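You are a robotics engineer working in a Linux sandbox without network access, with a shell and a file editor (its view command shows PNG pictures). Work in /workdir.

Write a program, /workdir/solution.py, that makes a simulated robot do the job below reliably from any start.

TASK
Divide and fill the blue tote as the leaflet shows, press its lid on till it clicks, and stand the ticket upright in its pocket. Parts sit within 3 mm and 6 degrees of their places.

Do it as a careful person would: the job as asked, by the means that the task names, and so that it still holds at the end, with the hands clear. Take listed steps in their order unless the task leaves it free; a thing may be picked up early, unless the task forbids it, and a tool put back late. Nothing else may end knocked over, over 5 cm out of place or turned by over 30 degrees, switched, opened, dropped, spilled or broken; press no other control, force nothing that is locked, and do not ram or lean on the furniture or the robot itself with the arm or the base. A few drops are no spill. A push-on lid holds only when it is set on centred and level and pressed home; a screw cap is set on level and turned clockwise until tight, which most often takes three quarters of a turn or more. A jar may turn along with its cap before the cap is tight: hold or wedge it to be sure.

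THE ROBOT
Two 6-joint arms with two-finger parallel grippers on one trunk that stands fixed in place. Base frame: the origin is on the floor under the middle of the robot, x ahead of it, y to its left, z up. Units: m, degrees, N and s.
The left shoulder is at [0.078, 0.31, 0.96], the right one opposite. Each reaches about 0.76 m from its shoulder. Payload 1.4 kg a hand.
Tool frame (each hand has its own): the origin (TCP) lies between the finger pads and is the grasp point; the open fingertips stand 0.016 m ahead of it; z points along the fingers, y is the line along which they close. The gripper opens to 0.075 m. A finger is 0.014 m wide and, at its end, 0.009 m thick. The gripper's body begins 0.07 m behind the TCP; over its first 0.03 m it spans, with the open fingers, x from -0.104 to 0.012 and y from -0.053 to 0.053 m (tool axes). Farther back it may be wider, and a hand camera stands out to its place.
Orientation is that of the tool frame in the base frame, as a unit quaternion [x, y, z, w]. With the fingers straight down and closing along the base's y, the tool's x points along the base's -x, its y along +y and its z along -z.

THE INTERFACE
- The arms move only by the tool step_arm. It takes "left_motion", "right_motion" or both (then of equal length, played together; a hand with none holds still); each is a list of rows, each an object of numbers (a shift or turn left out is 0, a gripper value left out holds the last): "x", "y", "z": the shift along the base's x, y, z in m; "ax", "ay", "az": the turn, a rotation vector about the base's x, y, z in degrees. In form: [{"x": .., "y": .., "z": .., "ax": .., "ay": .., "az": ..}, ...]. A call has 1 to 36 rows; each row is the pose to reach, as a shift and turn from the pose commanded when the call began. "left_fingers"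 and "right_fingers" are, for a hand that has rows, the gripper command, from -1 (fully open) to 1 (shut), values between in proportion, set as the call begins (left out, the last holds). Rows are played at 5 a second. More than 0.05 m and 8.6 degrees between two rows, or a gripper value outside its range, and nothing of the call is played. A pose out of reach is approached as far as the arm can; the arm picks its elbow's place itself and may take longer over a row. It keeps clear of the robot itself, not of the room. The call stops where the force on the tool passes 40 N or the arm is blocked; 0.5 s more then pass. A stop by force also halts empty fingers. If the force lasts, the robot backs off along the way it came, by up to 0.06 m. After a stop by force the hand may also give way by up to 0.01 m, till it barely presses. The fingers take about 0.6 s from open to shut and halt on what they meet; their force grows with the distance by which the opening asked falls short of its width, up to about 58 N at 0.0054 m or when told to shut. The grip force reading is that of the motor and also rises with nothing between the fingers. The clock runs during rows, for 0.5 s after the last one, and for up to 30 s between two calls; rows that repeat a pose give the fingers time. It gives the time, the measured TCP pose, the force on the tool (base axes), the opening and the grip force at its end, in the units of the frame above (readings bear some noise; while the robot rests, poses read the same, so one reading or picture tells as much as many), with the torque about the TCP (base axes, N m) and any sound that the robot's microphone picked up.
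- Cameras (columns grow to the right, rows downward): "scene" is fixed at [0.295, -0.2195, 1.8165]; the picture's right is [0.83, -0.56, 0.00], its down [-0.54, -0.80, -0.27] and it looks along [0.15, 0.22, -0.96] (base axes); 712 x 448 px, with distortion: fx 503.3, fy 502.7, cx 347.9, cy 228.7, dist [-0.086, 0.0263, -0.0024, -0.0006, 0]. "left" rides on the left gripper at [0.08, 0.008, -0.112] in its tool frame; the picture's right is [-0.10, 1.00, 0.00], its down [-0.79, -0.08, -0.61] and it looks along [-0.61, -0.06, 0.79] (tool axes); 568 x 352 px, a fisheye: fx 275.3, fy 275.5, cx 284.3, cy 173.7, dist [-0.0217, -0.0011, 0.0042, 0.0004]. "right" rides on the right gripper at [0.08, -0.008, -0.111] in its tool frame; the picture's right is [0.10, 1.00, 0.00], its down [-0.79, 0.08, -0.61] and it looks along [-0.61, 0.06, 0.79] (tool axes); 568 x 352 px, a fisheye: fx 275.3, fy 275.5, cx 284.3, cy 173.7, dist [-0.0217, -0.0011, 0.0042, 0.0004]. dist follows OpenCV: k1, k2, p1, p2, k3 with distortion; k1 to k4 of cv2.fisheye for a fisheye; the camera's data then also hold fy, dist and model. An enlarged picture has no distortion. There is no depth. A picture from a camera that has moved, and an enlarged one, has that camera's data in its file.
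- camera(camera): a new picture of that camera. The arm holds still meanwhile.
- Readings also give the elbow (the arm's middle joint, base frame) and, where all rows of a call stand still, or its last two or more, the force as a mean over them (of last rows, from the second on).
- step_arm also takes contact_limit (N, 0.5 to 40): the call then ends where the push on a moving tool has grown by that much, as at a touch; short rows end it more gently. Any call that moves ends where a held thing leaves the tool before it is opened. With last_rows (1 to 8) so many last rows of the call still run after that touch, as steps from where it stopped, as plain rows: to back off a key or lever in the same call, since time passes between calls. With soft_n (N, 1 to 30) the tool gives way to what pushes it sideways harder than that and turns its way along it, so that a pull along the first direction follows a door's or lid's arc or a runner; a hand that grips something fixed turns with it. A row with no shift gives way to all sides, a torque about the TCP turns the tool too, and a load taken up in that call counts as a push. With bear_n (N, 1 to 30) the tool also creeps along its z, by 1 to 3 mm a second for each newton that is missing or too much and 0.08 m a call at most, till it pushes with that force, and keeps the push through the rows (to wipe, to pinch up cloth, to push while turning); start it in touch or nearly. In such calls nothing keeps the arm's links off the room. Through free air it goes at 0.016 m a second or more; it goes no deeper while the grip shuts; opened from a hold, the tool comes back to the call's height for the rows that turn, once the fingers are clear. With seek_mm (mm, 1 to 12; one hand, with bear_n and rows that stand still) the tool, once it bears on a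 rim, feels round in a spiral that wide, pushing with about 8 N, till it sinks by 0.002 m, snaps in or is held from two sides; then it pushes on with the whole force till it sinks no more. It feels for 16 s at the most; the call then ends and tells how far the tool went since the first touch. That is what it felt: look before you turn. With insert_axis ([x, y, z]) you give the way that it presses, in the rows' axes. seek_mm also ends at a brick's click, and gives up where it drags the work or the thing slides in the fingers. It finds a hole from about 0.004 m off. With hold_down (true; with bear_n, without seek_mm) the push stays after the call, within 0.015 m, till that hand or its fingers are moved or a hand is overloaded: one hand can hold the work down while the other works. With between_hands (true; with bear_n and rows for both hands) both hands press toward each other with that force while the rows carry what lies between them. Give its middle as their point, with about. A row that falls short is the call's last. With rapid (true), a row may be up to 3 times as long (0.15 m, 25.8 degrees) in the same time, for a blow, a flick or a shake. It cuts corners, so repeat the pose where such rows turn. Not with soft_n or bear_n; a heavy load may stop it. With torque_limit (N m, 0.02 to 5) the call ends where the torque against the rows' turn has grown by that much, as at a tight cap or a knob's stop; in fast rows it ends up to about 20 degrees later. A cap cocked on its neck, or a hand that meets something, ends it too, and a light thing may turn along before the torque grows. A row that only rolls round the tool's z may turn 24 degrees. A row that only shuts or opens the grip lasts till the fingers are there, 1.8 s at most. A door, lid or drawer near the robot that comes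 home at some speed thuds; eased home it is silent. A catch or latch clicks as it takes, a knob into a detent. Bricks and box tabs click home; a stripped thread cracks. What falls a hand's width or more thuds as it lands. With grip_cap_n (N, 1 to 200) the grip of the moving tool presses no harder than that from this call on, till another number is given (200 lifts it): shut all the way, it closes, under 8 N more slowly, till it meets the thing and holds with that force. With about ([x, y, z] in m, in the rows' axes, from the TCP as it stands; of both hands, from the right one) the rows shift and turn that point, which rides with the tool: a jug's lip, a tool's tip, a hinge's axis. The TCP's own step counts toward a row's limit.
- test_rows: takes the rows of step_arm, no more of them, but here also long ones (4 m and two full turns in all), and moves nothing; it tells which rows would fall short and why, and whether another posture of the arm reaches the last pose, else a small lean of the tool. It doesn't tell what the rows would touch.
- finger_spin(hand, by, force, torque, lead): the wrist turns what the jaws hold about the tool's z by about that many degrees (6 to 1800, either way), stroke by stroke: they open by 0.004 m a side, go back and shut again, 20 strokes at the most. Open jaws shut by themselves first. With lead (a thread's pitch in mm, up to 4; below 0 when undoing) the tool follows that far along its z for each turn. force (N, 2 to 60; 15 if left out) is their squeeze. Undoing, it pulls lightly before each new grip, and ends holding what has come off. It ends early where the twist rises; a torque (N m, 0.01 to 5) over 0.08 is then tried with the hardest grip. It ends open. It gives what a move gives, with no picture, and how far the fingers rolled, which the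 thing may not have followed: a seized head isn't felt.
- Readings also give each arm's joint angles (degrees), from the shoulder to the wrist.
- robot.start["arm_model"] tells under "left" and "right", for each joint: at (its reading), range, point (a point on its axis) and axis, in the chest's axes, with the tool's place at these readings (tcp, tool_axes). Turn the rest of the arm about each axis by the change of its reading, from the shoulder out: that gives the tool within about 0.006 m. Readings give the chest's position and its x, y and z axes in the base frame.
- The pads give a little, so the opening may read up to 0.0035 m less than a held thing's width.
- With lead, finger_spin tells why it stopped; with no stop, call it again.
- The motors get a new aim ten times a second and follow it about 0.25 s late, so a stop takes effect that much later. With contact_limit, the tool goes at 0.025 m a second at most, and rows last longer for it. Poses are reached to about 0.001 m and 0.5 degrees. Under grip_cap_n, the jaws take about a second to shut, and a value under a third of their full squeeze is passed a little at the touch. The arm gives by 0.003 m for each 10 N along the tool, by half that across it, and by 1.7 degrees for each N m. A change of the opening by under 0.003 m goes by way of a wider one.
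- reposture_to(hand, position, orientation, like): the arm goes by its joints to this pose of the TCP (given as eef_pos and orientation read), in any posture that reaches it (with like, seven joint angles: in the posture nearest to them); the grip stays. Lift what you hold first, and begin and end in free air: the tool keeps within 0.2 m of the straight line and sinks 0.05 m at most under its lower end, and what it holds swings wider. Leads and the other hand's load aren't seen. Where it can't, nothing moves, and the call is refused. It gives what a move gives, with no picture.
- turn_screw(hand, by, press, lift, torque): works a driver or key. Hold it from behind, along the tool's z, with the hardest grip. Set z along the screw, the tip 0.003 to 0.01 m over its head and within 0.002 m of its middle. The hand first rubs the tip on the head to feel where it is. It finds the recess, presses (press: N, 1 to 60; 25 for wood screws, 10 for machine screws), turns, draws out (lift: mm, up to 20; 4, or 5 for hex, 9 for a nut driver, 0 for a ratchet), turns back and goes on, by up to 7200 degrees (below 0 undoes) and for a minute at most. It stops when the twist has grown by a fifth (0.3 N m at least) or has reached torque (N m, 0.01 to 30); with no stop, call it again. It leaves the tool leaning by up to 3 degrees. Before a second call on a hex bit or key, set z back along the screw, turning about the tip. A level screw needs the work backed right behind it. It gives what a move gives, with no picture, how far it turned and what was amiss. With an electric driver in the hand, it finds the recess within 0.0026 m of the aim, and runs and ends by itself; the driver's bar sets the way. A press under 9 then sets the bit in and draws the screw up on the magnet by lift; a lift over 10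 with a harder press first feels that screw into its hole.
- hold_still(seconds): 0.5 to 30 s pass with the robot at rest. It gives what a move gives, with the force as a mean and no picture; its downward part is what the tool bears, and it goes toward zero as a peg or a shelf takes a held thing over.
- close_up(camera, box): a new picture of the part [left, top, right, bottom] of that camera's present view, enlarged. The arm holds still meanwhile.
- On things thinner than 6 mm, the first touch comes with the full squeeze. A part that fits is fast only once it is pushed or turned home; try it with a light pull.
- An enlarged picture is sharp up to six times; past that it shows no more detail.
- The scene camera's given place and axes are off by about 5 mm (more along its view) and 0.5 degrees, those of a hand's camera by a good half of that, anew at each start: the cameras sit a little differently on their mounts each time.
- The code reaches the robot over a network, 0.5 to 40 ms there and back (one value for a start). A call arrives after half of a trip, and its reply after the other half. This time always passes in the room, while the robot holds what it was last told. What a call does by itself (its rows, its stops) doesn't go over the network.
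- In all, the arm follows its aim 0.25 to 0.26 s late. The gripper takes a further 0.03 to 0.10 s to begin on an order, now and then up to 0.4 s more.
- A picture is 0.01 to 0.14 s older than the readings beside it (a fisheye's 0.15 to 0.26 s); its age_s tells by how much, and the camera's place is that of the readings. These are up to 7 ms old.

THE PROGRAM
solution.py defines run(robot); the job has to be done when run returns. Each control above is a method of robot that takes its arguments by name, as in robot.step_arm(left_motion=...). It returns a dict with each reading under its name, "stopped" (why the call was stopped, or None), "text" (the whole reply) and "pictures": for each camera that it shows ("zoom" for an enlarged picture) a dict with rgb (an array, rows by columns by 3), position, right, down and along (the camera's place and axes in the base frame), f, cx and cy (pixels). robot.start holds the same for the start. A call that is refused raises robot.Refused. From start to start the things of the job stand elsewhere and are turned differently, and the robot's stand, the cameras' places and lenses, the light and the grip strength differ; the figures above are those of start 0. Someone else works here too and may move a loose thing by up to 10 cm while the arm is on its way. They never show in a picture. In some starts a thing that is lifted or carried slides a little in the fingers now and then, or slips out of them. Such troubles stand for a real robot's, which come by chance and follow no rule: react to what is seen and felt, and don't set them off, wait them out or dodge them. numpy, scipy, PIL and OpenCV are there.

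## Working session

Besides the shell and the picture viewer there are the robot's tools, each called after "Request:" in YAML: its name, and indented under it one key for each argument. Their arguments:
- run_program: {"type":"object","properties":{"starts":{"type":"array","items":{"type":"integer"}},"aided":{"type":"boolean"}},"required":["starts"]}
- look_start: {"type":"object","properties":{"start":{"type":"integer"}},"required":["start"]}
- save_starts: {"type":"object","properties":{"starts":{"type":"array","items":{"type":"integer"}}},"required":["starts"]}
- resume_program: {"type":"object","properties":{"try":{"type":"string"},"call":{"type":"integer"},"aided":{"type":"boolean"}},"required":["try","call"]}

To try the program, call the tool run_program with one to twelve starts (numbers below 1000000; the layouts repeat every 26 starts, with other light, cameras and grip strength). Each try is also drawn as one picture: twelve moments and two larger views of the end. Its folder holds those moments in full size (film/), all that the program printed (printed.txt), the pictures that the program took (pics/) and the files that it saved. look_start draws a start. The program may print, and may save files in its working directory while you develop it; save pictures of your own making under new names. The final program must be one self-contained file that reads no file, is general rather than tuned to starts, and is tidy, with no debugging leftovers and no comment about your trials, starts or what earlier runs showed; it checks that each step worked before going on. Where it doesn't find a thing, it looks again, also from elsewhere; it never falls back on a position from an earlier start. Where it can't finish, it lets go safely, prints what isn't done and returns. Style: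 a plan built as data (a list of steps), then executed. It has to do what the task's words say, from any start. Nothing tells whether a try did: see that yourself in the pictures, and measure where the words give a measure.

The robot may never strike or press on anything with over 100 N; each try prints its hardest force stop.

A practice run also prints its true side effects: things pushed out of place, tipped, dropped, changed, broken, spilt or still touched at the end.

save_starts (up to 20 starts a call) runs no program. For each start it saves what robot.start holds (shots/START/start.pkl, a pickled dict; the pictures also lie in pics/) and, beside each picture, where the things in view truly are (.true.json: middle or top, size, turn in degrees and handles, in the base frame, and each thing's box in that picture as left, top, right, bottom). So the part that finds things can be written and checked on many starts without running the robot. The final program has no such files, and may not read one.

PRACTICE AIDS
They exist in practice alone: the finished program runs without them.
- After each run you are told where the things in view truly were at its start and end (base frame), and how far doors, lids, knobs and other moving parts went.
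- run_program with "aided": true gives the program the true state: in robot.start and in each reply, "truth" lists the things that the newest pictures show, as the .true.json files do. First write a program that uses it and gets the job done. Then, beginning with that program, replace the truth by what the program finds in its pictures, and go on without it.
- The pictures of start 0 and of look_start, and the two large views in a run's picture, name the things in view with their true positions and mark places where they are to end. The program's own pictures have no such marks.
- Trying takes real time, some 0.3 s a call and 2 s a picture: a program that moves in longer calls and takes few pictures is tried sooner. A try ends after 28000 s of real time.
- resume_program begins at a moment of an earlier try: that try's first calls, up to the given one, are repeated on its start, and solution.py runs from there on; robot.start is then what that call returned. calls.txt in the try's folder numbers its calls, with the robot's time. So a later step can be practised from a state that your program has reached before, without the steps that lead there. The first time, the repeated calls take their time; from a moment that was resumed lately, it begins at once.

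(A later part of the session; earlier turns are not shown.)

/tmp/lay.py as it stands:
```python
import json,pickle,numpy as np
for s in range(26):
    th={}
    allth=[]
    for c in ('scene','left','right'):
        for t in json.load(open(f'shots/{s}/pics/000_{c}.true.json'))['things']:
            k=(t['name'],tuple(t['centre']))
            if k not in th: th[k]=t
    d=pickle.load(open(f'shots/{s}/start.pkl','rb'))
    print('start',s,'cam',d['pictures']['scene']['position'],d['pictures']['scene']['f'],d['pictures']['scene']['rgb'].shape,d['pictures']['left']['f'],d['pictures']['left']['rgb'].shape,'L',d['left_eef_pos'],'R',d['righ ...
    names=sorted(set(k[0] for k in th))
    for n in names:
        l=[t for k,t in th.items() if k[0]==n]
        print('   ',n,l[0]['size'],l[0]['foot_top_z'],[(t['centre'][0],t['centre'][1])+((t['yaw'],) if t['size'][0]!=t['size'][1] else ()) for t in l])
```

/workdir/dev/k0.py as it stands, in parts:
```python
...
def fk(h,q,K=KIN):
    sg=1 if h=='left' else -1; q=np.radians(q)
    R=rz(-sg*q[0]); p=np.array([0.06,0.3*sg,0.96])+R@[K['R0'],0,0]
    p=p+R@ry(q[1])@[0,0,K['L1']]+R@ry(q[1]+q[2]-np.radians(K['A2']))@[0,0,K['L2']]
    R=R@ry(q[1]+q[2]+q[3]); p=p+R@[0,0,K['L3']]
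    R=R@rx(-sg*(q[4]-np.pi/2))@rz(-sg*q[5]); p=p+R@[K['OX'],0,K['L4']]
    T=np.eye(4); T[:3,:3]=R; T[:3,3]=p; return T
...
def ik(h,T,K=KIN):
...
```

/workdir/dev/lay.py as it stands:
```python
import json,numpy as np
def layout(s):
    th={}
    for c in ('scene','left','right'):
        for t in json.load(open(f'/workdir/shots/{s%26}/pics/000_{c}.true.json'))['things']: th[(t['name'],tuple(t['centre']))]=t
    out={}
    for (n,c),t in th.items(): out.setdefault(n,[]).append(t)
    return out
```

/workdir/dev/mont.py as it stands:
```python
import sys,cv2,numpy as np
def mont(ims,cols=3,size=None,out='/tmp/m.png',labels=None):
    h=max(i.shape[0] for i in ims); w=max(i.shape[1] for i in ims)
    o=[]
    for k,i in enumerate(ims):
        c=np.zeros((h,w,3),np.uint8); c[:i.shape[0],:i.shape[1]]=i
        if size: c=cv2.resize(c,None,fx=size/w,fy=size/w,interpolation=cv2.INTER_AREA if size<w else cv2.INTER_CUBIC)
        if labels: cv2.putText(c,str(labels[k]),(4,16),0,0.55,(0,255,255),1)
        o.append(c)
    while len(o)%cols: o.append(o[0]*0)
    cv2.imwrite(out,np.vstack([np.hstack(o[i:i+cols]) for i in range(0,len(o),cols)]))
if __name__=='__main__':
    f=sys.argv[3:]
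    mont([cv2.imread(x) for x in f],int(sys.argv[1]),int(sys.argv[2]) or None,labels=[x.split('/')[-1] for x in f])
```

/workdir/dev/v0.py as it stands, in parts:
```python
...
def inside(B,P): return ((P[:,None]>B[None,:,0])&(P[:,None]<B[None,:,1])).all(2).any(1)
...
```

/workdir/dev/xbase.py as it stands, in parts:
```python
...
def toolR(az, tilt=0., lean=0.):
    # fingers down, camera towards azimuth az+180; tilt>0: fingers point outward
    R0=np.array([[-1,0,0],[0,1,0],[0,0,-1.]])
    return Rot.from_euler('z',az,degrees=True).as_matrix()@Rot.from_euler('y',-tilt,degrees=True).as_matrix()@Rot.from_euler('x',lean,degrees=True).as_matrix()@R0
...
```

```bash
cd /workdir/dev; python3 - <<'E'
from lay import *; from k0 import *; from xbase import toolR
lo=np.array([-148,-88,2,-88,2,-118]); hi=np.array([173,118,175,88,178,118])
def ok(p,R):
    for dz in(0,0.05):
        T=np.eye(4); T[:3,:3]=R; T[:3,3]=p+[0,0,dz]; q=ik('left',T)
        if q[2]<13.76+18 or (q<lo+4).any() or (q>hi-4).any(): return False
    return True
for s in range(26):
    L=layout(s); p=max(L['short divider'],key=lambda p:p['centre'][0]); a=np.radians(p['yaw']); u=np.array([np.cos(a),np.sin(a),0]); n=np.array([-u[1],u[0],0]); c=np.array([*p['centre'][:2],0.787])
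    o=[]
    for f in(0,180):
        tl=[t for t in sorted(range(-25,56),key=abs) if ok(c,toolR(p['yaw']+f,t))]
        dr=[d for d in range(0,150,2) if ok(c-n*d/1e3,toolR(p['yaw']+f))]
        ln=[t for t in sorted(range(-25,26),key=abs) if ok(c,toolR(p['yaw']+f,0,t))]
        o.append('tilt %s drag %s lean %s'%(tl[:1],dr[:1],ln[:1]))
    if o[0][:8]!='tilt [0]': print(s,c,p['yaw'],'r %.3f'%np.hypot(c[0]-.06,c[1]-.3),o)
E
```

```text
0 [0.586 0.247 0.787] -76.0 r 0.529 ['tilt [21] drag [34] lean [8]', 'tilt [0] drag [0] lean [0]']
1 [0.45  0.323 0.787] -123.0 r 0.391 ['tilt [-21] drag [] lean [-25]', 'tilt [0] drag [0] lean [0]']
9 [0.589 0.372 0.787] -90.0 r 0.534 ['tilt [] drag [14] lean [4]', 'tilt [] drag [28] lean [-7]']
10 [0.638 0.316 0.787] -106.0 r 0.578 ['tilt [] drag [52] lean [13]', 'tilt [] drag [84] lean [-20]']
12 [0.526 0.334 0.787] -124.0 r 0.467 ['tilt [] drag [] lean []', 'tilt [0] drag [0] lean [0]']
22 [0.584 0.377 0.787] -81.0 r 0.530 ['tilt [] drag [16] lean [4]', 'tilt [] drag [16] lean [-4]']
23 [0.638 0.404 0.787] -115.0 r 0.587 ['tilt [] drag [] lean []', 'tilt [41] drag [134] lean []']
24 [0.568 0.438 0.787] -74.0 r 0.526 ['tilt [] drag [14] lean [4]', 'tilt [] drag [12] lean [-3]']
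25 [0.624 0.358 0.787] -57.0 r 0.567 ['tilt [39] drag [88] lean [21]', 'tilt [-20] drag [] lean [-9]']
```

```bash
cd /workdir/dev; python3 - <<'E'
from lay import *; from k0 import *; from xbase import toolR
import itertools
lo=np.array([-148,-88,2,-88,2,-118]); hi=np.array([173,118,175,88,178,118])
def ok(p,R):
    for dz in(0.03,):
        T=np.eye(4); T[:3,:3]=R; T[:3,3]=p+[0,0,dz]; q=ik('left',T)
        if q[2]<13.76+15 or (q<lo+3).any() or (q>hi-3).any(): return False
    return True
for s in (0,9,10,22,23,24,25):
    L=layout(s); p=max(L['short divider'],key=lambda p:p['centre'][0]); a=np.radians(p['yaw']); u=np.array([np.cos(a),np.sin(a),0]); n=np.array([-u[1],u[0],0]); c=np.array([*p['centre'][:2],0.787])
    print(s,p['yaw'],[(t['centre'][:2]) for k in('anodised grip sleeve','blacked spacer tube','grooved chrome ferrule') for t in L[k] if t['centre'][1]>0.15],L['batch ticket'][0]['centre'])
    for f in(0,180):
        best=[]
        for t,d,l,o,w in itertools.product(range(-20,41,5),range(0,41,10),(-3,0,3),(-15,0,15),(0,)):
            if ok(c-n*d/1e3+u*o/1e3,toolR(p['yaw']+f,t,l)): best.append((abs(t)/10+d/20+abs(l)/3+abs(o)/15,t,d,l,o))
        print('   ',f,sorted(best)[:3])
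E
```

```text
0 -76.0 [] [0.439, 0.212, 0.768]
    0 [(1.5, 0, 30, 0, 0), (1.5, 5, 20, 0, 0), (1.5, 10, 10, 0, 0)]
    180 [(0.0, 0, 0, 0, 0), (0.5, -5, 0, 0, 0), (0.5, 0, 10, 0, 0)]
9 -90.0 [[0.363, 0.356], [0.588, 0.246]] [0.437, 0.372, 0.768]
    0 [(0.5, 0, 10, 0, 0), (1.0, -5, 10, 0, 0), (1.0, 0, 0, 3, 0)]
    180 [(1.0, 0, 20, 0, 0), (1.5, 0, 10, -3, 0), (1.5, 0, 30, 0, 0)]
10 -106.0 [] [0.491, 0.357, 0.768]
    0 [(2.5, -5, 40, 0, 0), (3.0, -15, 30, 0, 0), (3.0, -10, 40, 0, 0)]
    180 [(4.5, 25, 40, 0, 0), (5.0, 20, 40, -3, 0), (5.0, 25, 30, -3, 0)]
22 -81.0 [] [0.434, 0.352, 0.768]
    0 [(0.5, 0, 10, 0, 0), (1.0, 0, 0, 3, 0), (1.0, 0, 20, 0, 0)]
    180 [(0.5, 0, 10, 0, 0), (1.0, -5, 10, 0, 0), (1.0, 0, 0, -3, 0)]
23 -115.0 [[0.431, 0.339]] [0.5, 0.468, 0.768]
    0 []
    180 [(4.0, 35, 10, 0, 0), (4.0, 40, 0, 0, 0), (4.5, 25, 40, 0, 0)]
24 -74.0 [] [0.422, 0.397, 0.768]
    0 [(0.5, 0, 10, 0, 0), (1.0, -5, 10, 0, 0), (1.0, 0, 0, 3, 0)]
    180 [(0.5, 0, 10, 0, 0), (1.0, -5, 10, 0, 0), (1.0, 0, 0, -3, 0)]
25 -57.0 [] [0.497, 0.274, 0.768]
    0 [(3.5, 20, 30, 0, 0), (3.5, 25, 20, 0, 0), (3.5, 30, 10, 0, 0)]
    180 [(1.5, -10, 10, 0, 0), (1.5, -5, 20, 0, 0), (1.5, 0, 30, 0, 0)]
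```

```bash
mkdir -p /workdir/dev/src; cd /workdir/dev; cat > src/a_head.py <<'E'
"""Divide and fill the blue tote, press its lid on and stand the ticket in its pocket.

Lengths are in millimetres and angles in degrees; poses are 4x4 matrices.
"""
import itertools

import cv2
import numpy as np
from scipy.spatial.transform import Rotation


E
cat > src/b_geom.py <<'E'
# ---------------------------------------------------------------- poses and kinematics

def shift(x=0.0, y=0.0, z=0.0):
    pose = np.eye(4)
    pose[:3, 3] = x, y, z
    return pose


def twist(vector):
    """The pose of a shift and a rotation vector."""
    pose = shift(*vector[:3])
    pose[:3, :3] = cv2.Rodrigues(np.radians(np.array(vector[3:], float)))[0]
    return pose


def untwist(pose):
    return np.r_[pose[:3, 3], Rotation.from_matrix(pose[:3, :3]).as_rotvec(degrees=True)]


def turn(axis, angle):
    i, j = {"x": (1, 2), "y": (2, 0), "z": (0, 1)}[axis]
    pose = np.eye(4)
    pose[i, i] = pose[j, j] = np.cos(np.radians(angle))
    pose[j, i] = np.sin(np.radians(angle))
    pose[i, j] = -pose[j, i]
    return pose


def inverse(pose):
    result = np.eye(4)
    result[:3, :3] = pose[:3, :3].T
    result[:3, 3] = -pose[:3, :3].T @ pose[:3, 3]
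    return result


def place(pose, points):
    return np.asarray(points, float) @ pose[:3, :3].T + pose[:3, 3]


def bearing(vector):
    return np.degrees(np.arctan2(vector[1], vector[0]))


def wrap(angle):
    return (angle + 180) % 360 - 180


def tilt_of(pose):
    return np.degrees(np.arccos(np.clip(pose[2, 2], -1, 1)))


def standing(x, y, z, yaw=0.0):
    return shift(x, y, z) @ turn("z", yaw)


def pointing(heading, tilt=0.0, lean=0.0):
    """Fingers down, the camera looking along `heading`; `tilt` raises the fingers that way."""
    return turn("z", heading) @ turn("y", -tilt) @ turn("x", lean) @ turn("y", 180)


UPPER_ARM, FOREARM, ELBOW_BEND, WRIST, HAND, HAND_OFFSET, SHOULDER = 264, 252.24, 13.76, 74, 166, 44.6, 20
JOINT_LOW = np.array([-148, -88, ELBOW_BEND + 12, -88, 2, -118])
JOINT_HIGH = np.array([173, 118, 175, 88, 178, 118])


def arm_base(sign):
    return np.array([60.0, 300.0 * sign, 960.0])


def forward(sign, q):
    """The tool's pose at six joint angles; sign is 1 for the left arm and -1 for the right."""
    return (shift(*arm_base(sign)) @ turn("z", -sign * q[0]) @ shift(SHOULDER)
            @ turn("y", q[1]) @ shift(z=UPPER_ARM) @ turn("y", q[2] - ELBOW_BEND) @ shift(z=FOREARM)
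            @ turn("y", q[3] + ELBOW_BEND) @ shift(z=WRIST) @ turn("x", sign * (90 - q[4]))
            @ turn("z", -sign * q[5]) @ shift(HAND_OFFSET, 0, HAND))


def backward(sign, pose):
    """The joint angles for a pose; the elbow is straight where the pose is too far away."""
    wrist = place(pose, [-HAND_OFFSET, 0, -HAND]) - arm_base(sign)
    swing = bearing(wrist)
    hand = turn("z", -swing) @ pose
    pitch = np.degrees(np.arctan2(hand[0, 2], hand[2, 2])) % 360
    yaw = -np.degrees(np.arcsin(np.clip(hand[1, 2], -1, 1)))
    roll = bearing((turn("x", -yaw) @ turn("y", -pitch) @ hand)[:, 0])
    out = np.hypot(*wrist[:2]) - SHOULDER - WRIST * np.sin(np.radians(pitch))
    up = wrist[2] - WRIST * np.cos(np.radians(pitch))
    bend = np.arccos(np.clip((out**2 + up**2 - UPPER_ARM**2 - FOREARM**2) / (2 * UPPER_ARM * FOREARM), -1, 1))
    lift = np.degrees(np.arctan2(out, up) - np.arctan2(FOREARM * np.sin(bend), UPPER_ARM + FOREARM * np.cos(bend)))
    elbow = np.degrees(bend) + ELBOW_BEND
    return np.array([-sign * swing, lift, elbow, pitch - lift - elbow, 90 - sign * yaw, -sign * roll])


E
cat > x6.py <<'E'
import pickle
def q6(r,h): q=r[h+'_joint angles']; return np.array([q[0],q[1],q[3],q[4],q[5],q[6]])
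def run(robot):
    h='left'; r=robot.start
    aim=shift(*np.array(r[h+'_eef_pos'])*1e3); aim[:3,:3]=Rotation.from_quat(r[h+'_orientation']).as_matrix()
    st={'aim':aim,'t':0}; log=[]
    def play(tag,poses,**k):
        rows=[dict(zip(('x','y','z','ax','ay','az'),map(float,np.r_[(p[:3,3]-st['aim'][:3,3])/1e3,untwist(p@inverse(st['aim']))[3:]]))) for p in poses]
        r=robot.step_arm(left_motion=rows,**k); st['aim']=poses[-1]; rec(tag,r,len(rows))
    def rec(tag,r,n):
        log.append((tag,n,r['time']-st['t']-0.2*n,st['aim'],q6(r,h),r[h+'_ft_force'],r['stopped'],r['text'])); st['t']=r['time']
    def line(T,n,hold=0):
        a,b=backward(1,st['aim']),backward(1,T); return [forward(1,a+(b-a)*min(1,(i+1)/n)) for i in range(n+hold)]
    try:
        T=shift(400,130,870)@pointing(-30); U=shift(z=30)@T
        play('to',line(T,14),left_fingers=0)
        for name,hold,k in(('plain',0,{}),('hold2',2,{}),('hold5',5,{}),('cl',0,dict(contact_limit=35)),('fing',0,dict(left_fingers=0))):
            for i in range(3):
                play(name+' up',line(U,3,hold),**k); play(name+' dn',line(T,3,hold),**k)
        for i in range(2):
            play('hs up',line(U,3)); rec('hs',robot.hold_still(seconds=1),0); play('still',line(U,2)); play('hs dn',line(T,3)); rec('hs',robot.hold_still(seconds=1),0); play('still',line(T,2))
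        for z in list(range(3,37,3))+list(range(33,-1,-3)): play('step %d'%z,[shift(z=z)@T])
        play('shut',[T]*4,left_fingers=1)
        for i in range(3):
            play('shut up',line(U,3)); play('shut dn',line(T,3))
    finally: pickle.dump(log,open('log.pkl','wb'))
E
cat src/a_head.py src/b_geom.py x6.py > ../solution.py
python3 - <<'E'
exec(open('/workdir/dev/src/a_head.py').read()+open('/workdir/dev/src/b_geom.py').read())
import k0
for sg,h in((1,'left'),(-1,'right')):
    q=np.array([20,30,90,50,80,-40.]); T=forward(sg,q); K=k0.fk(h,q); print(np.abs(T[:3,3]-K[:3,3]*1e3).max(),np.abs(T[:3,:3]-K[:3,:3]).max(),backward(sg,T))
from xbase import toolR; print(np.abs(pointing(20,30,5)[:3,:3]-toolR(20,30,5)).max())
E
```

```text
2.842170943040401e-14 1.1102230246251565e-16 [ 20.  30.  90.  50.  80. -40.]
2.842170943040401e-14 1.1102230246251565e-16 [ 20.  30.  90.  50.  80. -40.]
1.1102230246251565e-16
```

Request:
run_program:
  starts: [18,14]
  aided: true

```text
start 18: the program ran to its end; ended at 97 s after 74 calls; force stops 0; side effects: none; picture: runs/011_start18/film.png
truly, at the start (base frame, m): blue tote middle [0.382, 0.128, 0.765], turned -88.0 degrees; long divider middle [0.446, 0.329, 0.765], turned -99.0 degrees; short divider middle [0.521, 0.317, 0.765], turned -99.0 degrees; long divider middle [0.484, 0.323, 0.765], turned -99.0 degrees; short divider middle [0.559, 0.311, 0.765], turned -99.0 degrees; blacked spacer tube middle [0.635, -0.193, 0.77], turned 34.0 degrees; blacked spacer tube middle [0.356, -0.229, 0.77], turned -65.0 degrees; blacked spacer tube middle [0.335, -0.009, 0.77], turned -22.0 degrees; grooved chrome ferrule middle [0.566, -0.066, 0.77], turned -119.0 degrees; grooved chrome ferrule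 middle [0.439, -0.003, 0.77], turned -73.0 degrees; grooved chrome ferrule middle [0.437, -0.062, 0.77], turned -71.0 degrees; anodised grip sleeve middle [0.523, -0.163, 0.77], turned -128.0 degrees; anodised grip sleeve middle [0.33, -0.071, 0.77], turned 74.0 degrees; anodised grip sleeve middle [0.434, -0.13, 0.77], turned -47.0 degrees; batch ticket middle [0.409, 0.335, 0.768], turned -99.0 degrees; tote lid middle [0.557, 0.147, 0.767], turned -92.0 degrees
truly, at the end (base frame, m): blue tote middle [0.382, 0.128, 0.765], turned -88.0 degrees; long divider middle [0.446, 0.329, 0.765], turned -99.0 degrees; short divider middle [0.521, 0.317, 0.765], turned -99.0 degrees; long divider middle [0.484, 0.323, 0.765], turned -99.0 degrees; short divider middle [0.559, 0.311, 0.765], turned -99.0 degrees; blacked spacer tube middle [0.635, -0.193, 0.77], turned 34.0 degrees; blacked spacer tube middle [0.356, -0.229, 0.77], turned -65.0 degrees; blacked spacer tube middle [0.335, -0.009, 0.77], turned -22.0 degrees; grooved chrome ferrule middle [0.566, -0.066, 0.77], turned -119.0 degrees; grooved chrome ferrule middle [0.439, -0.003, 0.77], turned -73.0 degrees; grooved chrome ferrule middle [0.437, -0.062, 0.77], turned -71.0 degrees; anodised grip sleeve middle [0.523, -0.163, 0.77], turned -128.0 degrees; anodised grip sleeve middle [0.33, -0.071, 0.77], turned 74.0 degrees; anodised grip sleeve middle [0.434, -0.13, 0.77], turned -47.0 degrees; batch ticket middle [0.409, 0.335, 0.768], turned -99.0 degrees; tote lid middle [0.557, 0.147, 0.767], turned -92.0 degrees

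start 14: the program ran to its end; ended at 93 s after 74 calls; force stops 0; side effects: none; picture: runs/011_start14/film.png
truly, at the start (base frame, m): blue tote middle [0.372, -0.007, 0.765], turned 89.0 degrees; long divider middle [0.372, 0.239, 0.765], turned -87.0 degrees; short divider middle [0.448, 0.243, 0.765], turned -87.0 degrees; long divider middle [0.41, 0.241, 0.765], turned -87.0 degrees; short divider middle [0.486, 0.245, 0.765], turned -87.0 degrees; blacked spacer tube middle [0.311, 0.14, 0.77], turned -178.0 degrees; blacked spacer tube middle [0.364, -0.26, 0.77], turned 132.0 degrees; blacked spacer tube middle [0.569, -0.312, 0.77], turned 119.0 degrees; grooved chrome ferrule middle [0.657, -0.237, 0.77], turned -59.0 degrees; grooved chrome ferrule middle [0.305, -0.162, 0.77], turned 143.0 degrees; grooved chrome ferrule middle [0.438, -0.3, 0.77], turned 68.0 degrees; anodised grip sleeve middle [0.481, -0.363, 0.77], turned -178.0 degrees; anodised grip sleeve middle [0.537, -0.14, 0.77], turned 5.0 degrees; anodised grip sleeve middle [0.366, -0.17, 0.77], turned 155.0 degrees; batch ticket middle [0.334, 0.238, 0.768], turned -87.0 degrees; tote lid middle [0.544, -0.01, 0.767], turned -90.0 degrees
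truly, at the end (base frame, m): blue tote middle [0.372, -0.007, 0.765], turned 89.0 degrees; long divider middle [0.372, 0.239, 0.765], turned -87.0 degrees; short divider middle [0.448, 0.243, 0.765], turned -87.0 degrees; long divider middle [0.41, 0.241, 0.765], turned -87.0 degrees; short divider middle [0.486, 0.245, 0.765], turned -87.0 degrees; blacked spacer tube middle [0.311, 0.14, 0.77], turned -178.0 degrees; blacked spacer tube middle [0.364, -0.26, 0.77], turned 132.0 degrees; blacked spacer tube middle [0.569, -0.312, 0.77], turned 119.0 degrees; grooved chrome ferrule middle [0.657, -0.237, 0.77], turned -59.0 degrees; grooved chrome ferrule middle [0.305, -0.162, 0.77], turned 143.0 degrees; grooved chrome ferrule middle [0.438, -0.3, 0.77], turned 68.0 degrees; anodised grip sleeve middle [0.481, -0.363, 0.77], turned -178.0 degrees; anodised grip sleeve middle [0.537, -0.14, 0.77], turned 5.0 degrees; anodised grip sleeve middle [0.366, -0.17, 0.77], turned 155.0 degrees; batch ticket middle [0.334, 0.238, 0.768], turned -87.0 degrees; tote lid middle [0.544, -0.01, 0.767], turned -90.0 degrees
```

```bash
cd /workdir/dev; cat > core.py <<'E'
import glob,pickle,sys
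for f in sorted(glob.glob('/workdir/dev/src/[a-y]_*.py')): exec(compile(open(f).read(),f,'exec'))
np.set_printoptions(suppress=True,linewidth=200,precision=2)
E
python3 - <<'E'
from core import *
np.set_printoptions(precision=1,formatter={'float':lambda v:'%5.1f'%v})
log=pickle.load(open('../runs/011_start18/log.pkl','rb'))
for tag,n,dt,aim,q,F,st,tx in log:
    e=(turn('z',30)@(forward(1,q)-aim))[:3,3]
    print('%-9s %.1f'%(tag,dt),e,(q-backward(1,aim))[1:4],st or '')
E
```

```text
to        0.8 [ -6.7   1.0   4.0] [ -1.4   1.5   0.3] 
plain up  0.6 [ -2.1   0.6  -2.9] [ -0.2   1.0  -0.6] 
plain dn  0.5 [  0.6   0.5   8.8] [ -0.9  -0.6   1.0] 
plain up  0.5 [ -4.5   0.7  -7.2] [  0.2   1.5  -0.7] 
plain dn  0.6 [  2.2   1.7   8.3] [ -0.8  -0.7   0.7] 
plain up  0.5 [ -0.3   0.9  -2.2] [  0.4  -0.1   0.1] 
plain dn  0.6 [  1.7   1.7   8.0] [ -0.8  -0.6   0.7] 
hold2 up  0.6 [ -1.9   1.5  -3.9] [  0.3   0.5  -0.2] 
hold2 dn  1.5 [ -0.1   0.8   2.3] [ -0.7   0.6  -0.4] 
hold2 up  0.5 [ -4.1   0.7 -12.2] [  0.4   2.3  -1.8] 
hold2 dn  1.3 [ -0.4   0.1   0.6] [ -0.7   1.0  -0.8] 
hold2 up  0.6 [ -4.0  -0.6 -11.8] [  0.4   2.2  -1.7] 
hold2 dn  0.5 [ -0.4  -0.5   0.6] [ -0.7   1.0  -0.8] 
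hold5 up  0.6 [ -2.5  -0.5 -10.7] [  0.4   1.9  -1.7] 
hold5 dn  1.3 [ -0.7   0.9  -0.3] [ -0.7   1.2  -1.0] 
hold5 up  0.5 [ -4.8  -0.0 -13.9] [  0.4   2.7  -2.1] 
hold5 dn  1.4 [ -0.9   0.9  -1.1] [ -0.7   1.4  -1.2] 
hold5 up  0.5 [ -3.5   0.1 -11.4] [  0.4   2.1  -1.7] 
hold5 dn  0.6 [ -2.1   0.1  -0.7] [ -0.8   1.5  -1.0] 
cl up     1.1 [ -4.2   0.7 -14.9] [  0.4   2.9  -2.5] 
cl dn     1.2 [ -0.9   0.2  -1.1] [ -0.7   1.4  -1.2] 
cl up     1.1 [ -3.5   0.7 -11.0] [  0.4   2.0  -1.6] 
cl dn     1.2 [ -1.0   0.2   0.2] [ -0.7   1.1  -0.8] 
cl up     1.1 [ -5.1   0.6 -12.9] [  0.4   2.5  -1.8] 
cl dn     1.9 [ -1.2   0.6  -0.6] [ -0.7   1.3  -1.0] 
fing up   0.6 [ -2.4  -0.2 -10.3] [  0.4   1.8  -1.6] 
fing dn   0.5 [ -0.9   0.6   0.4] [ -0.8   1.2  -0.9] 
fing up   0.6 [ -4.0  -0.3 -11.8] [  0.4   2.2  -1.7] 
fing dn   0.5 [  0.8   0.0   2.1] [ -0.7   0.6  -0.6] 
fing up   0.6 [ -1.9  -0.1  -9.5] [  0.4   1.6  -1.5] 
fing dn   0.5 [  1.2   0.0   1.9] [ -0.6   0.5  -0.6] 
hs up     0.5 [ -4.5  -0.3 -12.3] [  0.5   2.2  -1.6] 
hs        1.6 [ -3.6  -0.2 -12.1] [  0.5   2.1  -1.7] 
still     0.5 [ -3.6  -0.2 -12.1] [  0.5   2.1  -1.7] 
hs dn     0.6 [  0.7  -0.0   1.5] [ -0.6   0.6  -0.6] 
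hs        1.5 [ -0.5  -0.1   0.4] [ -0.6   0.9  -0.7] 
still     0.6 [ -0.5  -0.1   0.4] [ -0.6   0.9  -0.7] 
hs up     0.5 [ -2.9  -0.2 -10.4] [  0.5   1.7  -1.4] 
hs        1.5 [ -2.4  -0.2 -10.1] [  0.5   1.6  -1.4] 
still     0.6 [ -2.4  -0.2 -10.1] [  0.5   1.6  -1.4] 
hs dn     0.5 [ -0.1  -0.0   1.9] [ -0.7   0.7  -0.5] 
hs        1.6 [ -0.1  -0.0   1.9] [ -0.7   0.7  -0.5] 
still     0.5 [ -0.1  -0.0   1.9] [ -0.7   0.7  -0.5] 
step 3    1.4 [ -1.4  -0.1  -0.9] [ -0.6   1.1  -0.8] 
step 6    0.5 [ -2.9  -0.2  -3.2] [ -0.4   1.4  -0.9] 
step 9    0.6 [ -2.0  -0.2  -4.1] [ -0.2   1.4  -1.1] 
step 12   0.5 [ -2.6  -0.2  -6.1] [ -0.1   1.6  -1.3] 
step 15   0.6 [ -2.0  -0.1  -6.1] [  0.0   1.4  -1.2] 
step 18   0.5 [ -1.9   0.5  -6.4] [  0.2   1.3  -1.1] 
step 21   0.5 [ -2.2  -0.2  -6.9] [  0.2   1.4  -1.2] 
step 24   0.6 [ -3.3  -0.2  -8.8] [  0.3   1.7  -1.3] 
step 27   0.5 [ -3.4  -0.2 -10.0] [  0.4   1.8  -1.4] 
step 30   0.6 [ -2.3  -0.2  -9.2] [  0.5   1.4  -1.2] 
step 33   0.5 [ -3.3   0.5 -10.2] [  0.6   1.5  -1.1] 
step 36   0.6 [ -3.7  -0.2 -11.1] [  0.6   1.8  -1.3] 
step 33   0.5 [ -2.9  -0.9  -8.3] [  0.5   1.2  -0.8] 
step 30   0.6 [ -3.0  -0.2  -6.1] [  0.4   0.9  -0.4] 
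step 27   0.5 [ -1.9   0.5  -3.8] [  0.3   0.5  -0.2] 
step 24   0.6 [ -0.9  -0.1  -3.0] [  0.3   0.3  -0.2] 
step 21   0.5 [ -1.5  -0.1  -3.0] [  0.2   0.5  -0.3] 
step 18   0.5 [ -0.7  -0.7  -1.1] [  0.1   0.2  -0.0] 
step 15   0.6 [ -0.9  -0.8  -1.2] [ -0.1   0.4  -0.2] 
step 12   0.5 [ -1.0  -0.1  -0.4] [ -0.2   0.4  -0.2] 
step 9    1.3 [ -0.0  -0.0   0.9] [ -0.2   0.2  -0.1] 
step 6    0.6 [  1.7   0.0   3.6] [ -0.4  -0.3   0.1] 
step 3    1.4 [ -0.6  -0.1  -1.3] [ -0.5   1.0  -0.9] 
step 0    0.5 [  0.4  -0.0   0.2] [ -0.6   0.9  -0.9] 
shut      0.8 [  0.3   0.4   0.2] [ -0.6   0.9  -0.9] 
shut up   0.5 [ -5.0   0.1 -14.5] [  0.5   2.7  -2.1] 
shut dn   0.6 [ -1.8  -0.1  -1.4] [ -0.7   1.5  -1.1] 
shut up   0.5 [ -4.2  -0.3 -12.6] [  0.4   2.4  -1.9] 
shut dn   0.6 [  0.6  -0.0   1.3] [ -0.7   0.8  -0.8] 
shut up   0.5 [ -5.1   0.3 -12.9] [  0.4   2.5  -1.8] 
shut dn   0.6 [ -0.3  -0.1  -0.8] [ -0.7   1.3  -1.2] 
```

```bash
cd /workdir/dev; cat > src/c_shapes.py <<'E'
# ---------------------------------------------------------------- the things' shapes

TABLE, MAT = 740.0, 743.0


class Blocks:
    """A body of boxes (x0, x1, y0, y1, z0, z1) with rounded edges; the first box holds its top face."""

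    def __init__(self, name, colour, boxes, bevel, corner=1.5):
        self.name, self.colour, self.bevel = name, colour, bevel
        boxes = np.array(boxes, float)
        self.low, self.high = boxes[:, 0::2], boxes[:, 1::2]
        self.height = self.high[0, 2]
        samples = []
        for low, high in zip(self.low, self.high):
            for axis, side1, side2 in itertools.product(range(3), (-1, 1), (-1, 1)):
                along, normal1, normal2 = np.roll(np.eye(3), -axis, 0) * [[1], [side1], [side2]]
                middle = (low + high + (high - low) * (normal1 + normal2)) / 2
                half = (high - low)[axis] / 2 - corner
                for step in np.linspace(-half, half, max(0, int(half) + 1)):
                    point = middle + along * step
                    beside = point + 0.1 * np.array([normal1 + normal2, normal1 - normal2, normal2 - normal1])
                    if self.distance(beside).min() > 0:
                        samples.append([point, along, normal1, normal2])
        self.edges = np.array(samples).transpose(1, 0, 2)

    def distance(self, points):
        outside = np.maximum(self.low - points[:, None], points[:, None] - self.high)
        return (np.linalg.norm(np.maximum(outside, 0), axis=2) + np.minimum(outside.max(2), 0)).min(1)

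    def hides(self, eye, points):
        ray = (eye - points)[:, None] + 1e-9
        near, far = (self.low - points[:, None]) / ray, (self.high - points[:, None]) / ray
        enter, leave = np.minimum(near, far).max(2), np.maximum(near, far).min(2)
        return ((leave > np.maximum(enter, 0)) & (enter < 1)).any(1)

    def outline(self, eye):
        """Points of the contour as seen from `eye`, with its direction and its outward direction."""
        points, along, normal1, normal2 = self.edges
        sight = eye - points
        outward = np.cross(along, sight)
        outward *= (np.sign((outward * (normal1 + normal2)).sum(1)) / np.linalg.norm(outward, axis=1))[:, None]
        keep = ((sight * normal1).sum(1) > 0) != ((sight * normal2).sum(1) > 0)
        keep[keep] = ~self.hides(eye, (points + 0.2 * (normal1 + normal2))[keep])
        return (points + self.bevel * (outward - normal1 - normal2))[keep], along[keep], outward[keep]

    def top_edge(self):
        points, _, normal1, normal2 = self.edges
        keep = (points[:, 2] == self.height) & (normal1[:, 2] + normal2[:, 2] > 0) & (self.edges[1][:, 2] == 0)
        return points[keep][::5], (normal1 + normal2)[keep][::5] * [1, 1, 0]


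class Tube:
    """An open tube that stands on its origin."""
    height = 60.0

    def __init__(self, name, colour, radius, wall):
        self.name, self.colour, self.radius, self.wall = name, colour, radius, wall
        angles = np.radians(np.arange(0, 360, 7.5))
        self.spokes = np.c_[np.cos(angles), np.sin(angles), 0 * angles]

    def distance(self, points):
        outside = np.c_[np.hypot(*points[:, :2].T) - self.radius, abs(points[:, 2] - 30) - 30]
        return np.linalg.norm(np.maximum(outside, 0), axis=1) + np.minimum(outside.max(1), 0)

    def hides(self, eye, points):
        ray = eye - points
        ends = np.sort((np.array([[0.0], [self.height]]) - points[:, 2]) / (ray[:, 2] + 1e-9), axis=0).clip(0, 1)
        nearest = (-(points * ray)[:, :2].sum(1) / ((ray[:, :2] ** 2).sum(1) + 1e-9)).clip(*ends)
        return (ends[1] > ends[0]) & (np.hypot(*(points + ray * nearest[:, None])[:, :2].T) < self.radius)

    def outline(self, eye):
        top, outward = self.top_edge(1)
        near = self.spokes[self.spokes @ eye > self.radius * 1.2]
        points, outward = [top, near * self.radius], [outward, near]
        for side in (-1, 1):
            angle = np.radians(bearing(eye)) + side * np.arccos(min(1, self.radius / np.hypot(*eye[:2])))
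            spoke = np.tile([np.cos(angle), np.sin(angle), 0], (24, 1))
            points.append(spoke * self.radius + np.outer(np.linspace(3, 57, 24), [0, 0, 1]))
            outward.append(spoke)
        points, outward = np.vstack(points), np.vstack(outward)
        along = np.cross([0, 0, 1], outward)
        along[-48:] = 0, 0, 1
        outward[points[:, 2] == 0, 2] = -1
        return points, along, outward

    def top_edge(self, every=2):
        spokes = self.spokes[::every]
        points = np.vstack([spokes * self.radius, spokes * (self.radius - self.wall)])
        return points + [0, 0, self.height], np.vstack([spokes, -spokes])


def slotted(name, colour, half, slots, low, high):
    """A divider, 3 thick and 38 high, with two slots from `low` to `high`."""
    ends = [-half] + [slot + side for slot in slots for side in (-1.85, 1.85)] + [half]
    tabs = [(x0, x1, -1.5, 1.5, 0, 38) for x0, x1 in zip(ends[::2], ends[1::2])]
    spine = (-half, half, -1.5, 1.5) + ((high, 38) if high < 38 else (0, low))
    return Blocks(name, colour, tabs + [spine], 0.5, 2.5)


TOTE = Blocks("tote", "blue", [
    (-66, 66, -57.5, -54.5, 0, 44), (-66, 66, 54.5, 57.5, 0, 44), (-66, -63, -57.5, 57.5, 0, 44),
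    (63, 66, -57.5, 57.5, 0, 44), (-66, 66, -57.5, 57.5, 0, 3), (-37, 37, -62.5, -57.5, 0, 22),
    (-37, -33, -68, -57.5, 0, 22), (33, 37, -68, -57.5, 0, 22), (-37, -27, -68, -65.5, 0, 22),
    (27, 37, -68, -65.5, 0, 22), (-37, 37, -68, -65.5, 0, 8), (-37, 37, -68, -57.5, 0, 3)], 0.85)
LID = Blocks("lid", "blue", [(-69.5, 69.5, -61, 61, 0, 34), (-30, 30, -7, 7, 34, 54)], 0.85)
LONG = slotted("long divider", "grey", 62.5, (-21.5, 21.5), 19, 38)
SHORT = slotted("short divider", "yellow", 54, (-24, 13), 0, 19)
TICKET = Blocks("ticket", "paper", [(-32, 32, -0.5, 0.5, 0, 44)], 0.1)
RACK = Blocks("rack", "any", [(-40, 40, -95, 95, -6, 16)], 1.0)
SLEEVE = Tube("red sleeve", "red", 18, 2.5)
FERRULE = Tube("chrome ferrule", "chrome", 15, 2.5)
SPACER = Tube("black tube", "black", 12.5, 2.5)


def hand_pieces(width):
    """The corners of the hand's convex pieces, in the tool frame."""
    sections = [(16, -6, 2), (-10, -35, 6.5), (-25, -55, 12), (-56, -104, 25)]
    pieces = []
    for side, pair in itertools.product((-1, 1), zip(sections, sections[1:])):
        pieces.append([(x, side * (width / 2 + y), z) for z, back, thick in pair for x in (6, back) for y in (0, thick)])
    pieces.append(list(itertools.product((12, -104), (-53, 53), (-56, -100))))
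    return np.array(pieces, float)


E
cat > src/d_vision.py <<'E'
# ---------------------------------------------------------------- finding things in pictures

def ramp(value, low, high):
    return np.clip((value - low) / (high - low), 0, 1)


def likeness(colour, rgb):
    """How well each pixel suits a thing of that colour, from 0 to 1."""
    red, green, blue = np.moveaxis(rgb, -1, 0)
    bright = np.maximum(np.maximum(red, green), blue)
    scale = bright + 15
    if colour == "blue":
        return ramp((blue - np.maximum(red, green)) / scale, 0.15, 0.35)
    if colour == "red":
        return ramp((red - np.maximum(green, blue)) / scale, 0.25, 0.45)
    if colour == "yellow":
        return ramp((np.minimum(red, green) - blue) / scale, 0.3, 0.45)
    plain = ramp((bright - np.minimum(np.minimum(red, green), blue)) / scale, 0.35, 0.2)
    if colour == "grey":
        return plain * ramp((blue - red) / scale, -0.18, -0.06) * ramp(bright, 45, 75)
    if colour == "paper":
        return np.maximum(likeness("grey", rgb), ramp((green - np.maximum(red, blue)) / scale, 0.05, 0.2))
    if colour == "black":
        return plain * ramp(bright, 140, 95)
    return np.ones_like(bright)


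def edge_strength(step, inside, outside):
    """How much a colour step looks like the border of a thing whose colour lies inside."""
    return step / (step + 10) * inside * (1 - 0.4 * outside)


class View:
    """An enlarged picture of a hand camera, with the part that the hands leave free."""

    def __init__(self, picture, arm, hands):
        self.arm, self.q = arm, arm.q
        self.focal, self.centre = picture["f"], np.array([picture["cx"], picture["cy"]])
        self.rgb = cv2.GaussianBlur(picture["rgb"].astype(np.float32), (0, 0), 0.8)
        self.free = np.zeros(self.rgb.shape[:2], np.uint8)
        self.free[4:-4, 4:-4] = 1
        for hand in hands:
            for piece in hand_pieces(hand.width):
                pixels, depth = self.project(place(hand.tool, piece))
                if depth.min() > 5:
                    hull = cv2.convexHull(pixels.clip(-1e4, 1e4).astype(np.int32))
                    cv2.fillConvexPoly(self.free, hull, 0)
                    cv2.polylines(self.free, [hull], True, 0, int(4 * self.focal / max(depth.mean(), 120)) + 1)

    @property
    def eye(self):
        return self.arm.eye_at(self.q)

    def project(self, points):
        local = place(inverse(self.eye), points)
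        return self.centre + self.focal * local[..., :2] / np.maximum(local[..., 2:], 1), local[..., 2]

    def sample(self, image, pixels, mode=cv2.INTER_LINEAR):
        return cv2.remap(image, pixels.astype(np.float32), None, mode)

    def shows(self, points):
        pixels, depth = self.project(points)
        return (depth > 20) & (self.sample(self.free, pixels[None], cv2.INTER_NEAREST)[0] > 0)

    def search(self, group, floor, area, yaws, cell, count):
        """Likely standing poses of a group within `area`, from the edge of its top face."""
        grid = np.stack(np.meshgrid(np.arange(*area[:, 0], cell), np.arange(*area[:, 1], cell),
                                    [floor + group[0][0].height]), -1)[:, :, 0]
        pixels, depth = self.project(grid)
        seen = (depth > 20) & (self.sample(self.free, pixels, cv2.INTER_NEAREST) > 0)
        plan = self.sample(self.rgb, pixels)
        directions = [np.array([np.cos(a), np.sin(a)]) for a in np.arange(16) * np.pi / 8]
        slack = np.ones((3, 3) if len(yaws) > 1 else (1, 1), np.uint8)

        def moved(image, by):
            return cv2.warpAffine(image, np.float32([[1, 0, -by[0]], [0, 1, -by[1]]]), image.shape[1::-1],
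                                  borderMode=cv2.BORDER_REPLICATE)

        steps = [np.linalg.norm(moved(plan, way) - moved(plan, -way), axis=2) for way in directions[:8]]
        evidence = {}
        for colour in {shape.colour for shape, _ in group}:
            like = likeness(colour, plan)
            for k, way in enumerate(directions):
                strength = edge_strength(steps[k % 8], moved(like, -way), moved(like, way))
                evidence[colour, k] = np.pad(cv2.dilate(np.where(seen, strength, np.float32(0.15)), slack), 100)
        totals = np.zeros((len(yaws),) + seen.shape, np.float32)
        rows, columns = seen.shape
        for total, yaw in zip(totals, yaws):
            used = 0
            for shape, pose in group:
                pose = turn("z", yaw) @ pose
                points, normals = shape.top_edge()
                for point, normal in zip(place(pose, points), normals @ pose[:3, :3].T):
                    column, row = np.round(point[:2] / cell).astype(int) + 100
                    total += evidence[shape.colour, round(bearing(normal) / 22.5) % 16][row:row + rows, column:column + columns]
                used += len(points)
            total /= used
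        best, found = totals.max(0), []
        for _ in range(count):
            row, column = np.unravel_index(best.argmax(), best.shape)
            if best[row, column] < 0.2:
                break
            found.append((float(best[row, column]), standing(*grid[row, column, :2], floor, yaws[totals[:, row, column].argmax()])))
            cv2.circle(best, (int(column), int(row)), int(20 / cell), 0, -1)
        return found

    def contour(self, group, pose, others):
        """The visible contour of a group: pixels, normals, colours and how the pose moves them."""
        eye = self.eye[:3, 3]
        bodies = [(shape, pose @ offset) for shape, offset in group] + list(others)
        parts, colours = [], []
        for index, (shape, at) in enumerate(bodies[:len(group)]):
            points, along, outward = shape.outline(place(inverse(at), eye))
            points, along, outward = place(at, points), along @ at[:3, :3].T, outward @ at[:3, :3].T
            keep = self.shows(points) if len(points) else np.zeros(0, bool)
            for other, there in bodies[:index] + bodies[index + 1:]:
                local = inverse(there)
                keep[keep] = ~other.hides(place(local, eye), place(local, points[keep]))
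            parts.append(np.stack([points, along, outward])[:, keep])
            colours += [shape.colour] * keep.sum()
        points, along, outward = np.concatenate(parts, axis=1)
        pixels, depth = self.project(points)
        tangent = self.project(points + 0.1 * along)[0] - pixels
        normal = tangent[:, ::-1] * [1, -1] / (np.linalg.norm(tangent, axis=1, keepdims=True) + 1e-12)
        normal *= np.sign(((self.project(points + 0.1 * outward)[0] - pixels) * normal).sum(1))[:, None]
        local = place(inverse(pose), points)
        slope = np.stack([((self.project(place(pose @ twist(step), local))[0] - pixels) * normal).sum(1) / 0.01
                          for step in 0.01 * np.eye(6)], 1)
        return pixels, normal, np.array(colours), slope, depth

    def edges(self, pixels, normal, colours, reach):
        """The strongest edges along each normal: their offsets in pixels and their strengths."""
        offsets = np.arange(-reach - 3, reach + 4)
        line = pixels[:, None] + offsets[None, :, None] * normal[:, None]
        across = (normal[:, ::-1] * [1, -1])[:, None]
        rgb = sum(self.sample(self.rgb, line + k * across) for k in (-1.5, 0, 1.5)) / 3
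        like = np.zeros(rgb.shape[:2], np.float32)
        for colour in set(colours):
            like[colours == colour] = likeness(colour, rgb[colours == colour])
        step = np.linalg.norm(rgb[:, 2:] - rgb[:, :-2], axis=2)
        before, peak, after = step[:, 1:-3], step[:, 2:-2], step[:, 3:-1]
        strength = edge_strength(peak, np.maximum(like[:, 1:-5], like[:, 2:-4]), like[:, 5:-1])
        strength *= (peak >= before) & (peak > after) & (self.sample(self.free, line[:, 3:-3], cv2.INTER_NEAREST) > 0)
        exact = offsets[3:-3] + 0.5 * (before - after) / np.minimum(before - 2 * peak + after, -1e-6)
        best = np.argsort(-strength, axis=1)[:, :6]
        return np.take_along_axis(exact, best, 1), np.take_along_axis(strength, best, 1)

    def fit(self, group, guess, spread, others=()):
        """Match a group's contour to the picture, from a guess with the given standard deviations."""
        random = np.random.default_rng(0)
        pose, prior = guess, np.diag(1 / np.square(np.array(spread, float)))
        scatter = np.linalg.inv(prior)
        for stage in range(4):
            pixels, normal, colours, slope, depth = self.contour(group, pose, others)
            if len(pixels) < 20:
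                return Match(guess, prior, 0.0, len(pixels))
            blur = np.sqrt(((slope @ scatter) * slope).sum(1))
            offsets, strengths = self.edges(pixels, normal, colours, int(np.clip(2.5 * np.percentile(blur, 90), 4, 90)))
            away = untwist(inverse(guess) @ pose)
            change = np.zeros(6)
            if stage < 2:
                some = slice(None, None, len(pixels) // 150 + 1)
                for _ in range(3):
                    width = np.maximum(0.4 * np.sqrt(((slope[some] @ scatter) * slope[some]).sum(1)), 1.2)[:, None]
                    trials = np.vstack([change, random.multivariate_normal(change, scatter, 400)])
                    miss = ((trials @ slope[some].T)[..., None] - offsets[some]) / width
                    merit = (strengths[some] / (1 + miss**2)).max(2).mean(1)
                    merit -= 0.004 * (((trials + away) @ prior) * (trials + away)).sum(1)
                    elite = trials[np.argsort(-merit)[:12]]
                    scatter = 0.2 * scatter + 0.6 * np.cov(elite.T)
                    change = elite[:3].mean(0)
            unit = np.maximum(0.25 * self.focal / depth, 0.8)
            for width in (3, 2, 1.5, 1, 1) if stage else ():
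                miss = offsets - (slope @ change)[:, None]
                merit = strengths / (1 + (miss / (width * unit[:, None]))**2)**2
                pick = np.arange(len(pixels)), merit.argmax(1)
                weight = merit[pick] / (1.5 * unit)**2
                information = slope.T @ (weight[:, None] * slope) + prior
                change += np.linalg.solve(information, slope.T @ (weight * miss[pick]) - prior @ (away + change))
            pose = pose @ twist(change)
            if stage:
                scatter = 9 * np.linalg.inv(information)
        return Match(pose, information, float(np.minimum(merit[pick] / 0.4, 1).mean()), len(pixels))


class Match:
    """A fitted pose, its information matrix, and the share of its contour points that lie on edges."""

    def __init__(self, pose, information, score, points):
        self.pose, self.information, self.score, self.points = pose, information, score, points


E
cat > dv.py <<'E'
from core import *
from mont import mont
from lay import layout
MOUNT={'left':twist([79.9,7.7,-111.5,-28.43,-31.34,91.76]),'right':twist([80.2,-7.9,-111.5,-30.58,-27.72,81.10])}
def q6(r,h): q=r[h+'_joint angles']; return np.array([q[0],q[1],q[3],q[4],q[5],q[6]])
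class FakeArm:
    def __init__(s,r,h): s.sign=1 if h=='left' else -1; s.q=q6(r,h); s.width=r[h+'_width']*1e3; s.mount=MOUNT[h]; s.offset=np.zeros(6)
    def eye_at(s,q): return forward(s.sign,q+s.offset)@s.mount
    @property
    def tool(s): return forward(s.sign,s.q+s.offset)
def oldviews(run):
    log=pickle.load(open(f'/workdir/runs/{run}/log.pkl','rb')); V={}
    for i,(n,k,r) in enumerate(log):
        if 'left_eef_pos' in r: last=r
        if n=='close_up' and k['camera']!='scene':
            a=FakeArm(last,k['camera']); V[i]=View(r['pictures']['zoom'],a,[a]); V[i].raw=r['pictures']['zoom']['rgb']; V[i].truth=r.get('truth')
    return V
def overlay(v,items,k=1,mask=True,others=()):
    im=np.ascontiguousarray(getattr(v,'raw',v.rgb).astype(np.uint8)[...,::-1])
    if mask: im[cv2.morphologyEx(v.free,cv2.MORPH_GRADIENT,np.ones((2,2),np.uint8))>0]=(255,0,255)
    im=cv2.resize(im,None,fx=k,fy=k,interpolation=cv2.INTER_CUBIC)
    for j,(g,T) in enumerate(items):
        for u in v.contour(g,T,others)[0]: cv2.circle(im,tuple(np.round(((u+.5)*k-.5)*8).astype(int)),6,[(0,255,0),(0,255,255),(0,0,255)][j%3],-1,cv2.LINE_AA,3)
    return im
def one(s): return [(s,np.eye(4))]
def tpose(t):
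    T=standing(t['centre'][0]*1e3,t['centre'][1]*1e3,t['foot_top_z'][0]*1e3,t['yaw'])
    return T@shift(y=5.5) if t['name']=='blue tote' else T
def show(T): return np.r_[T[:3,3],untwist(turn('z',-bearing(T[:,0]))@T)[3:5],bearing(T[:,0])]
def ortho(v,T,axis,val,ra,rb,s=8,gamma=0.7,grid=5):
    import v0
    return v0.ortho(dict(rgb=v.raw,f=v.focal,cx=v.centre[0],cy=v.centre[1]),(lambda M:(M.__setitem__((slice(0,3),3),M[:3,3]/1e3),M)[1])(inverse(v.eye)@T),axis,val,ra,rb,s,gamma,grid)
E
cat > t9.py <<'E'
from dv import *; import time
V=oldviews('005_start18'); L=layout(18); ims=[]
W=(12,12,10,3,3,3)
rack=[(s,shift(y=38*(i-2))) for i,s in enumerate((TICKET,LONG,LONG,SHORT,SHORT))]
R0=tpose(sorted(L['long divider'],key=lambda t:t['centre'][0])[1])
for i,g,T in[(5,one(TOTE),tpose(L['blue tote'][0])),(15,one(TOTE),tpose(L['blue tote'][0])),(25,one(TOTE),tpose(L['blue tote'][0])),(35,rack,R0),(45,rack,R0),(55,one(LID),tpose(L['tote lid'][0]))]:
    t=time.time(); m=V[i].fit(g,T,W,[(RACK,R0)]); print(i,show(m.pose),'%.2f'%m.score,m.points,np.sqrt(np.diag(np.linalg.inv(m.information))),'%.2fs'%(time.time()-t))
    ims.append(overlay(V[i],[(g,m.pose)],others=[(RACK,R0)]))
mont(ims,3)
E
python3 t9.py
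```

```text
5 [388.37 123.92 742.83   0.01  -1.01 -88.36] 0.92 489 [0.16 0.1  0.15 0.11 0.24 0.14] 0.17s
15 [380.34 126.79 748.95  -1.76   0.21 -86.47] 0.84 115 [2.01 3.16 2.54 1.38 0.78 0.87] 0.11s
25 [390.8  122.67 741.8    0.06   0.13 -88.52] 0.80 98 [1.31 0.3  1.73 0.2  2.08 0.39] 0.05s
35 [485.35 325.78 746.46   0.47  -0.28 -99.76] 0.97 61 [3.61 5.56 7.77 0.42 0.51 0.38] 0.05s
45 [483.55 326.52 745.22   1.33  -1.1  -99.43] 0.95 184 [0.41 0.17 0.46 0.18 0.69 0.14] 0.09sTraceback (most recent call last):
  File "/workdir/dev/t9.py", line 7, in <module>
    t=time.time(); m=V[i].fit(g,T,W,[(RACK,R0)]); print(i,show(m.pose),'%.2f'%m.score,m.points,np.sqrt(np.diag(np.linalg.inv(m.information))),'%.2fs'%(time.time()-t))
                     ~^^^
KeyError: 55
```

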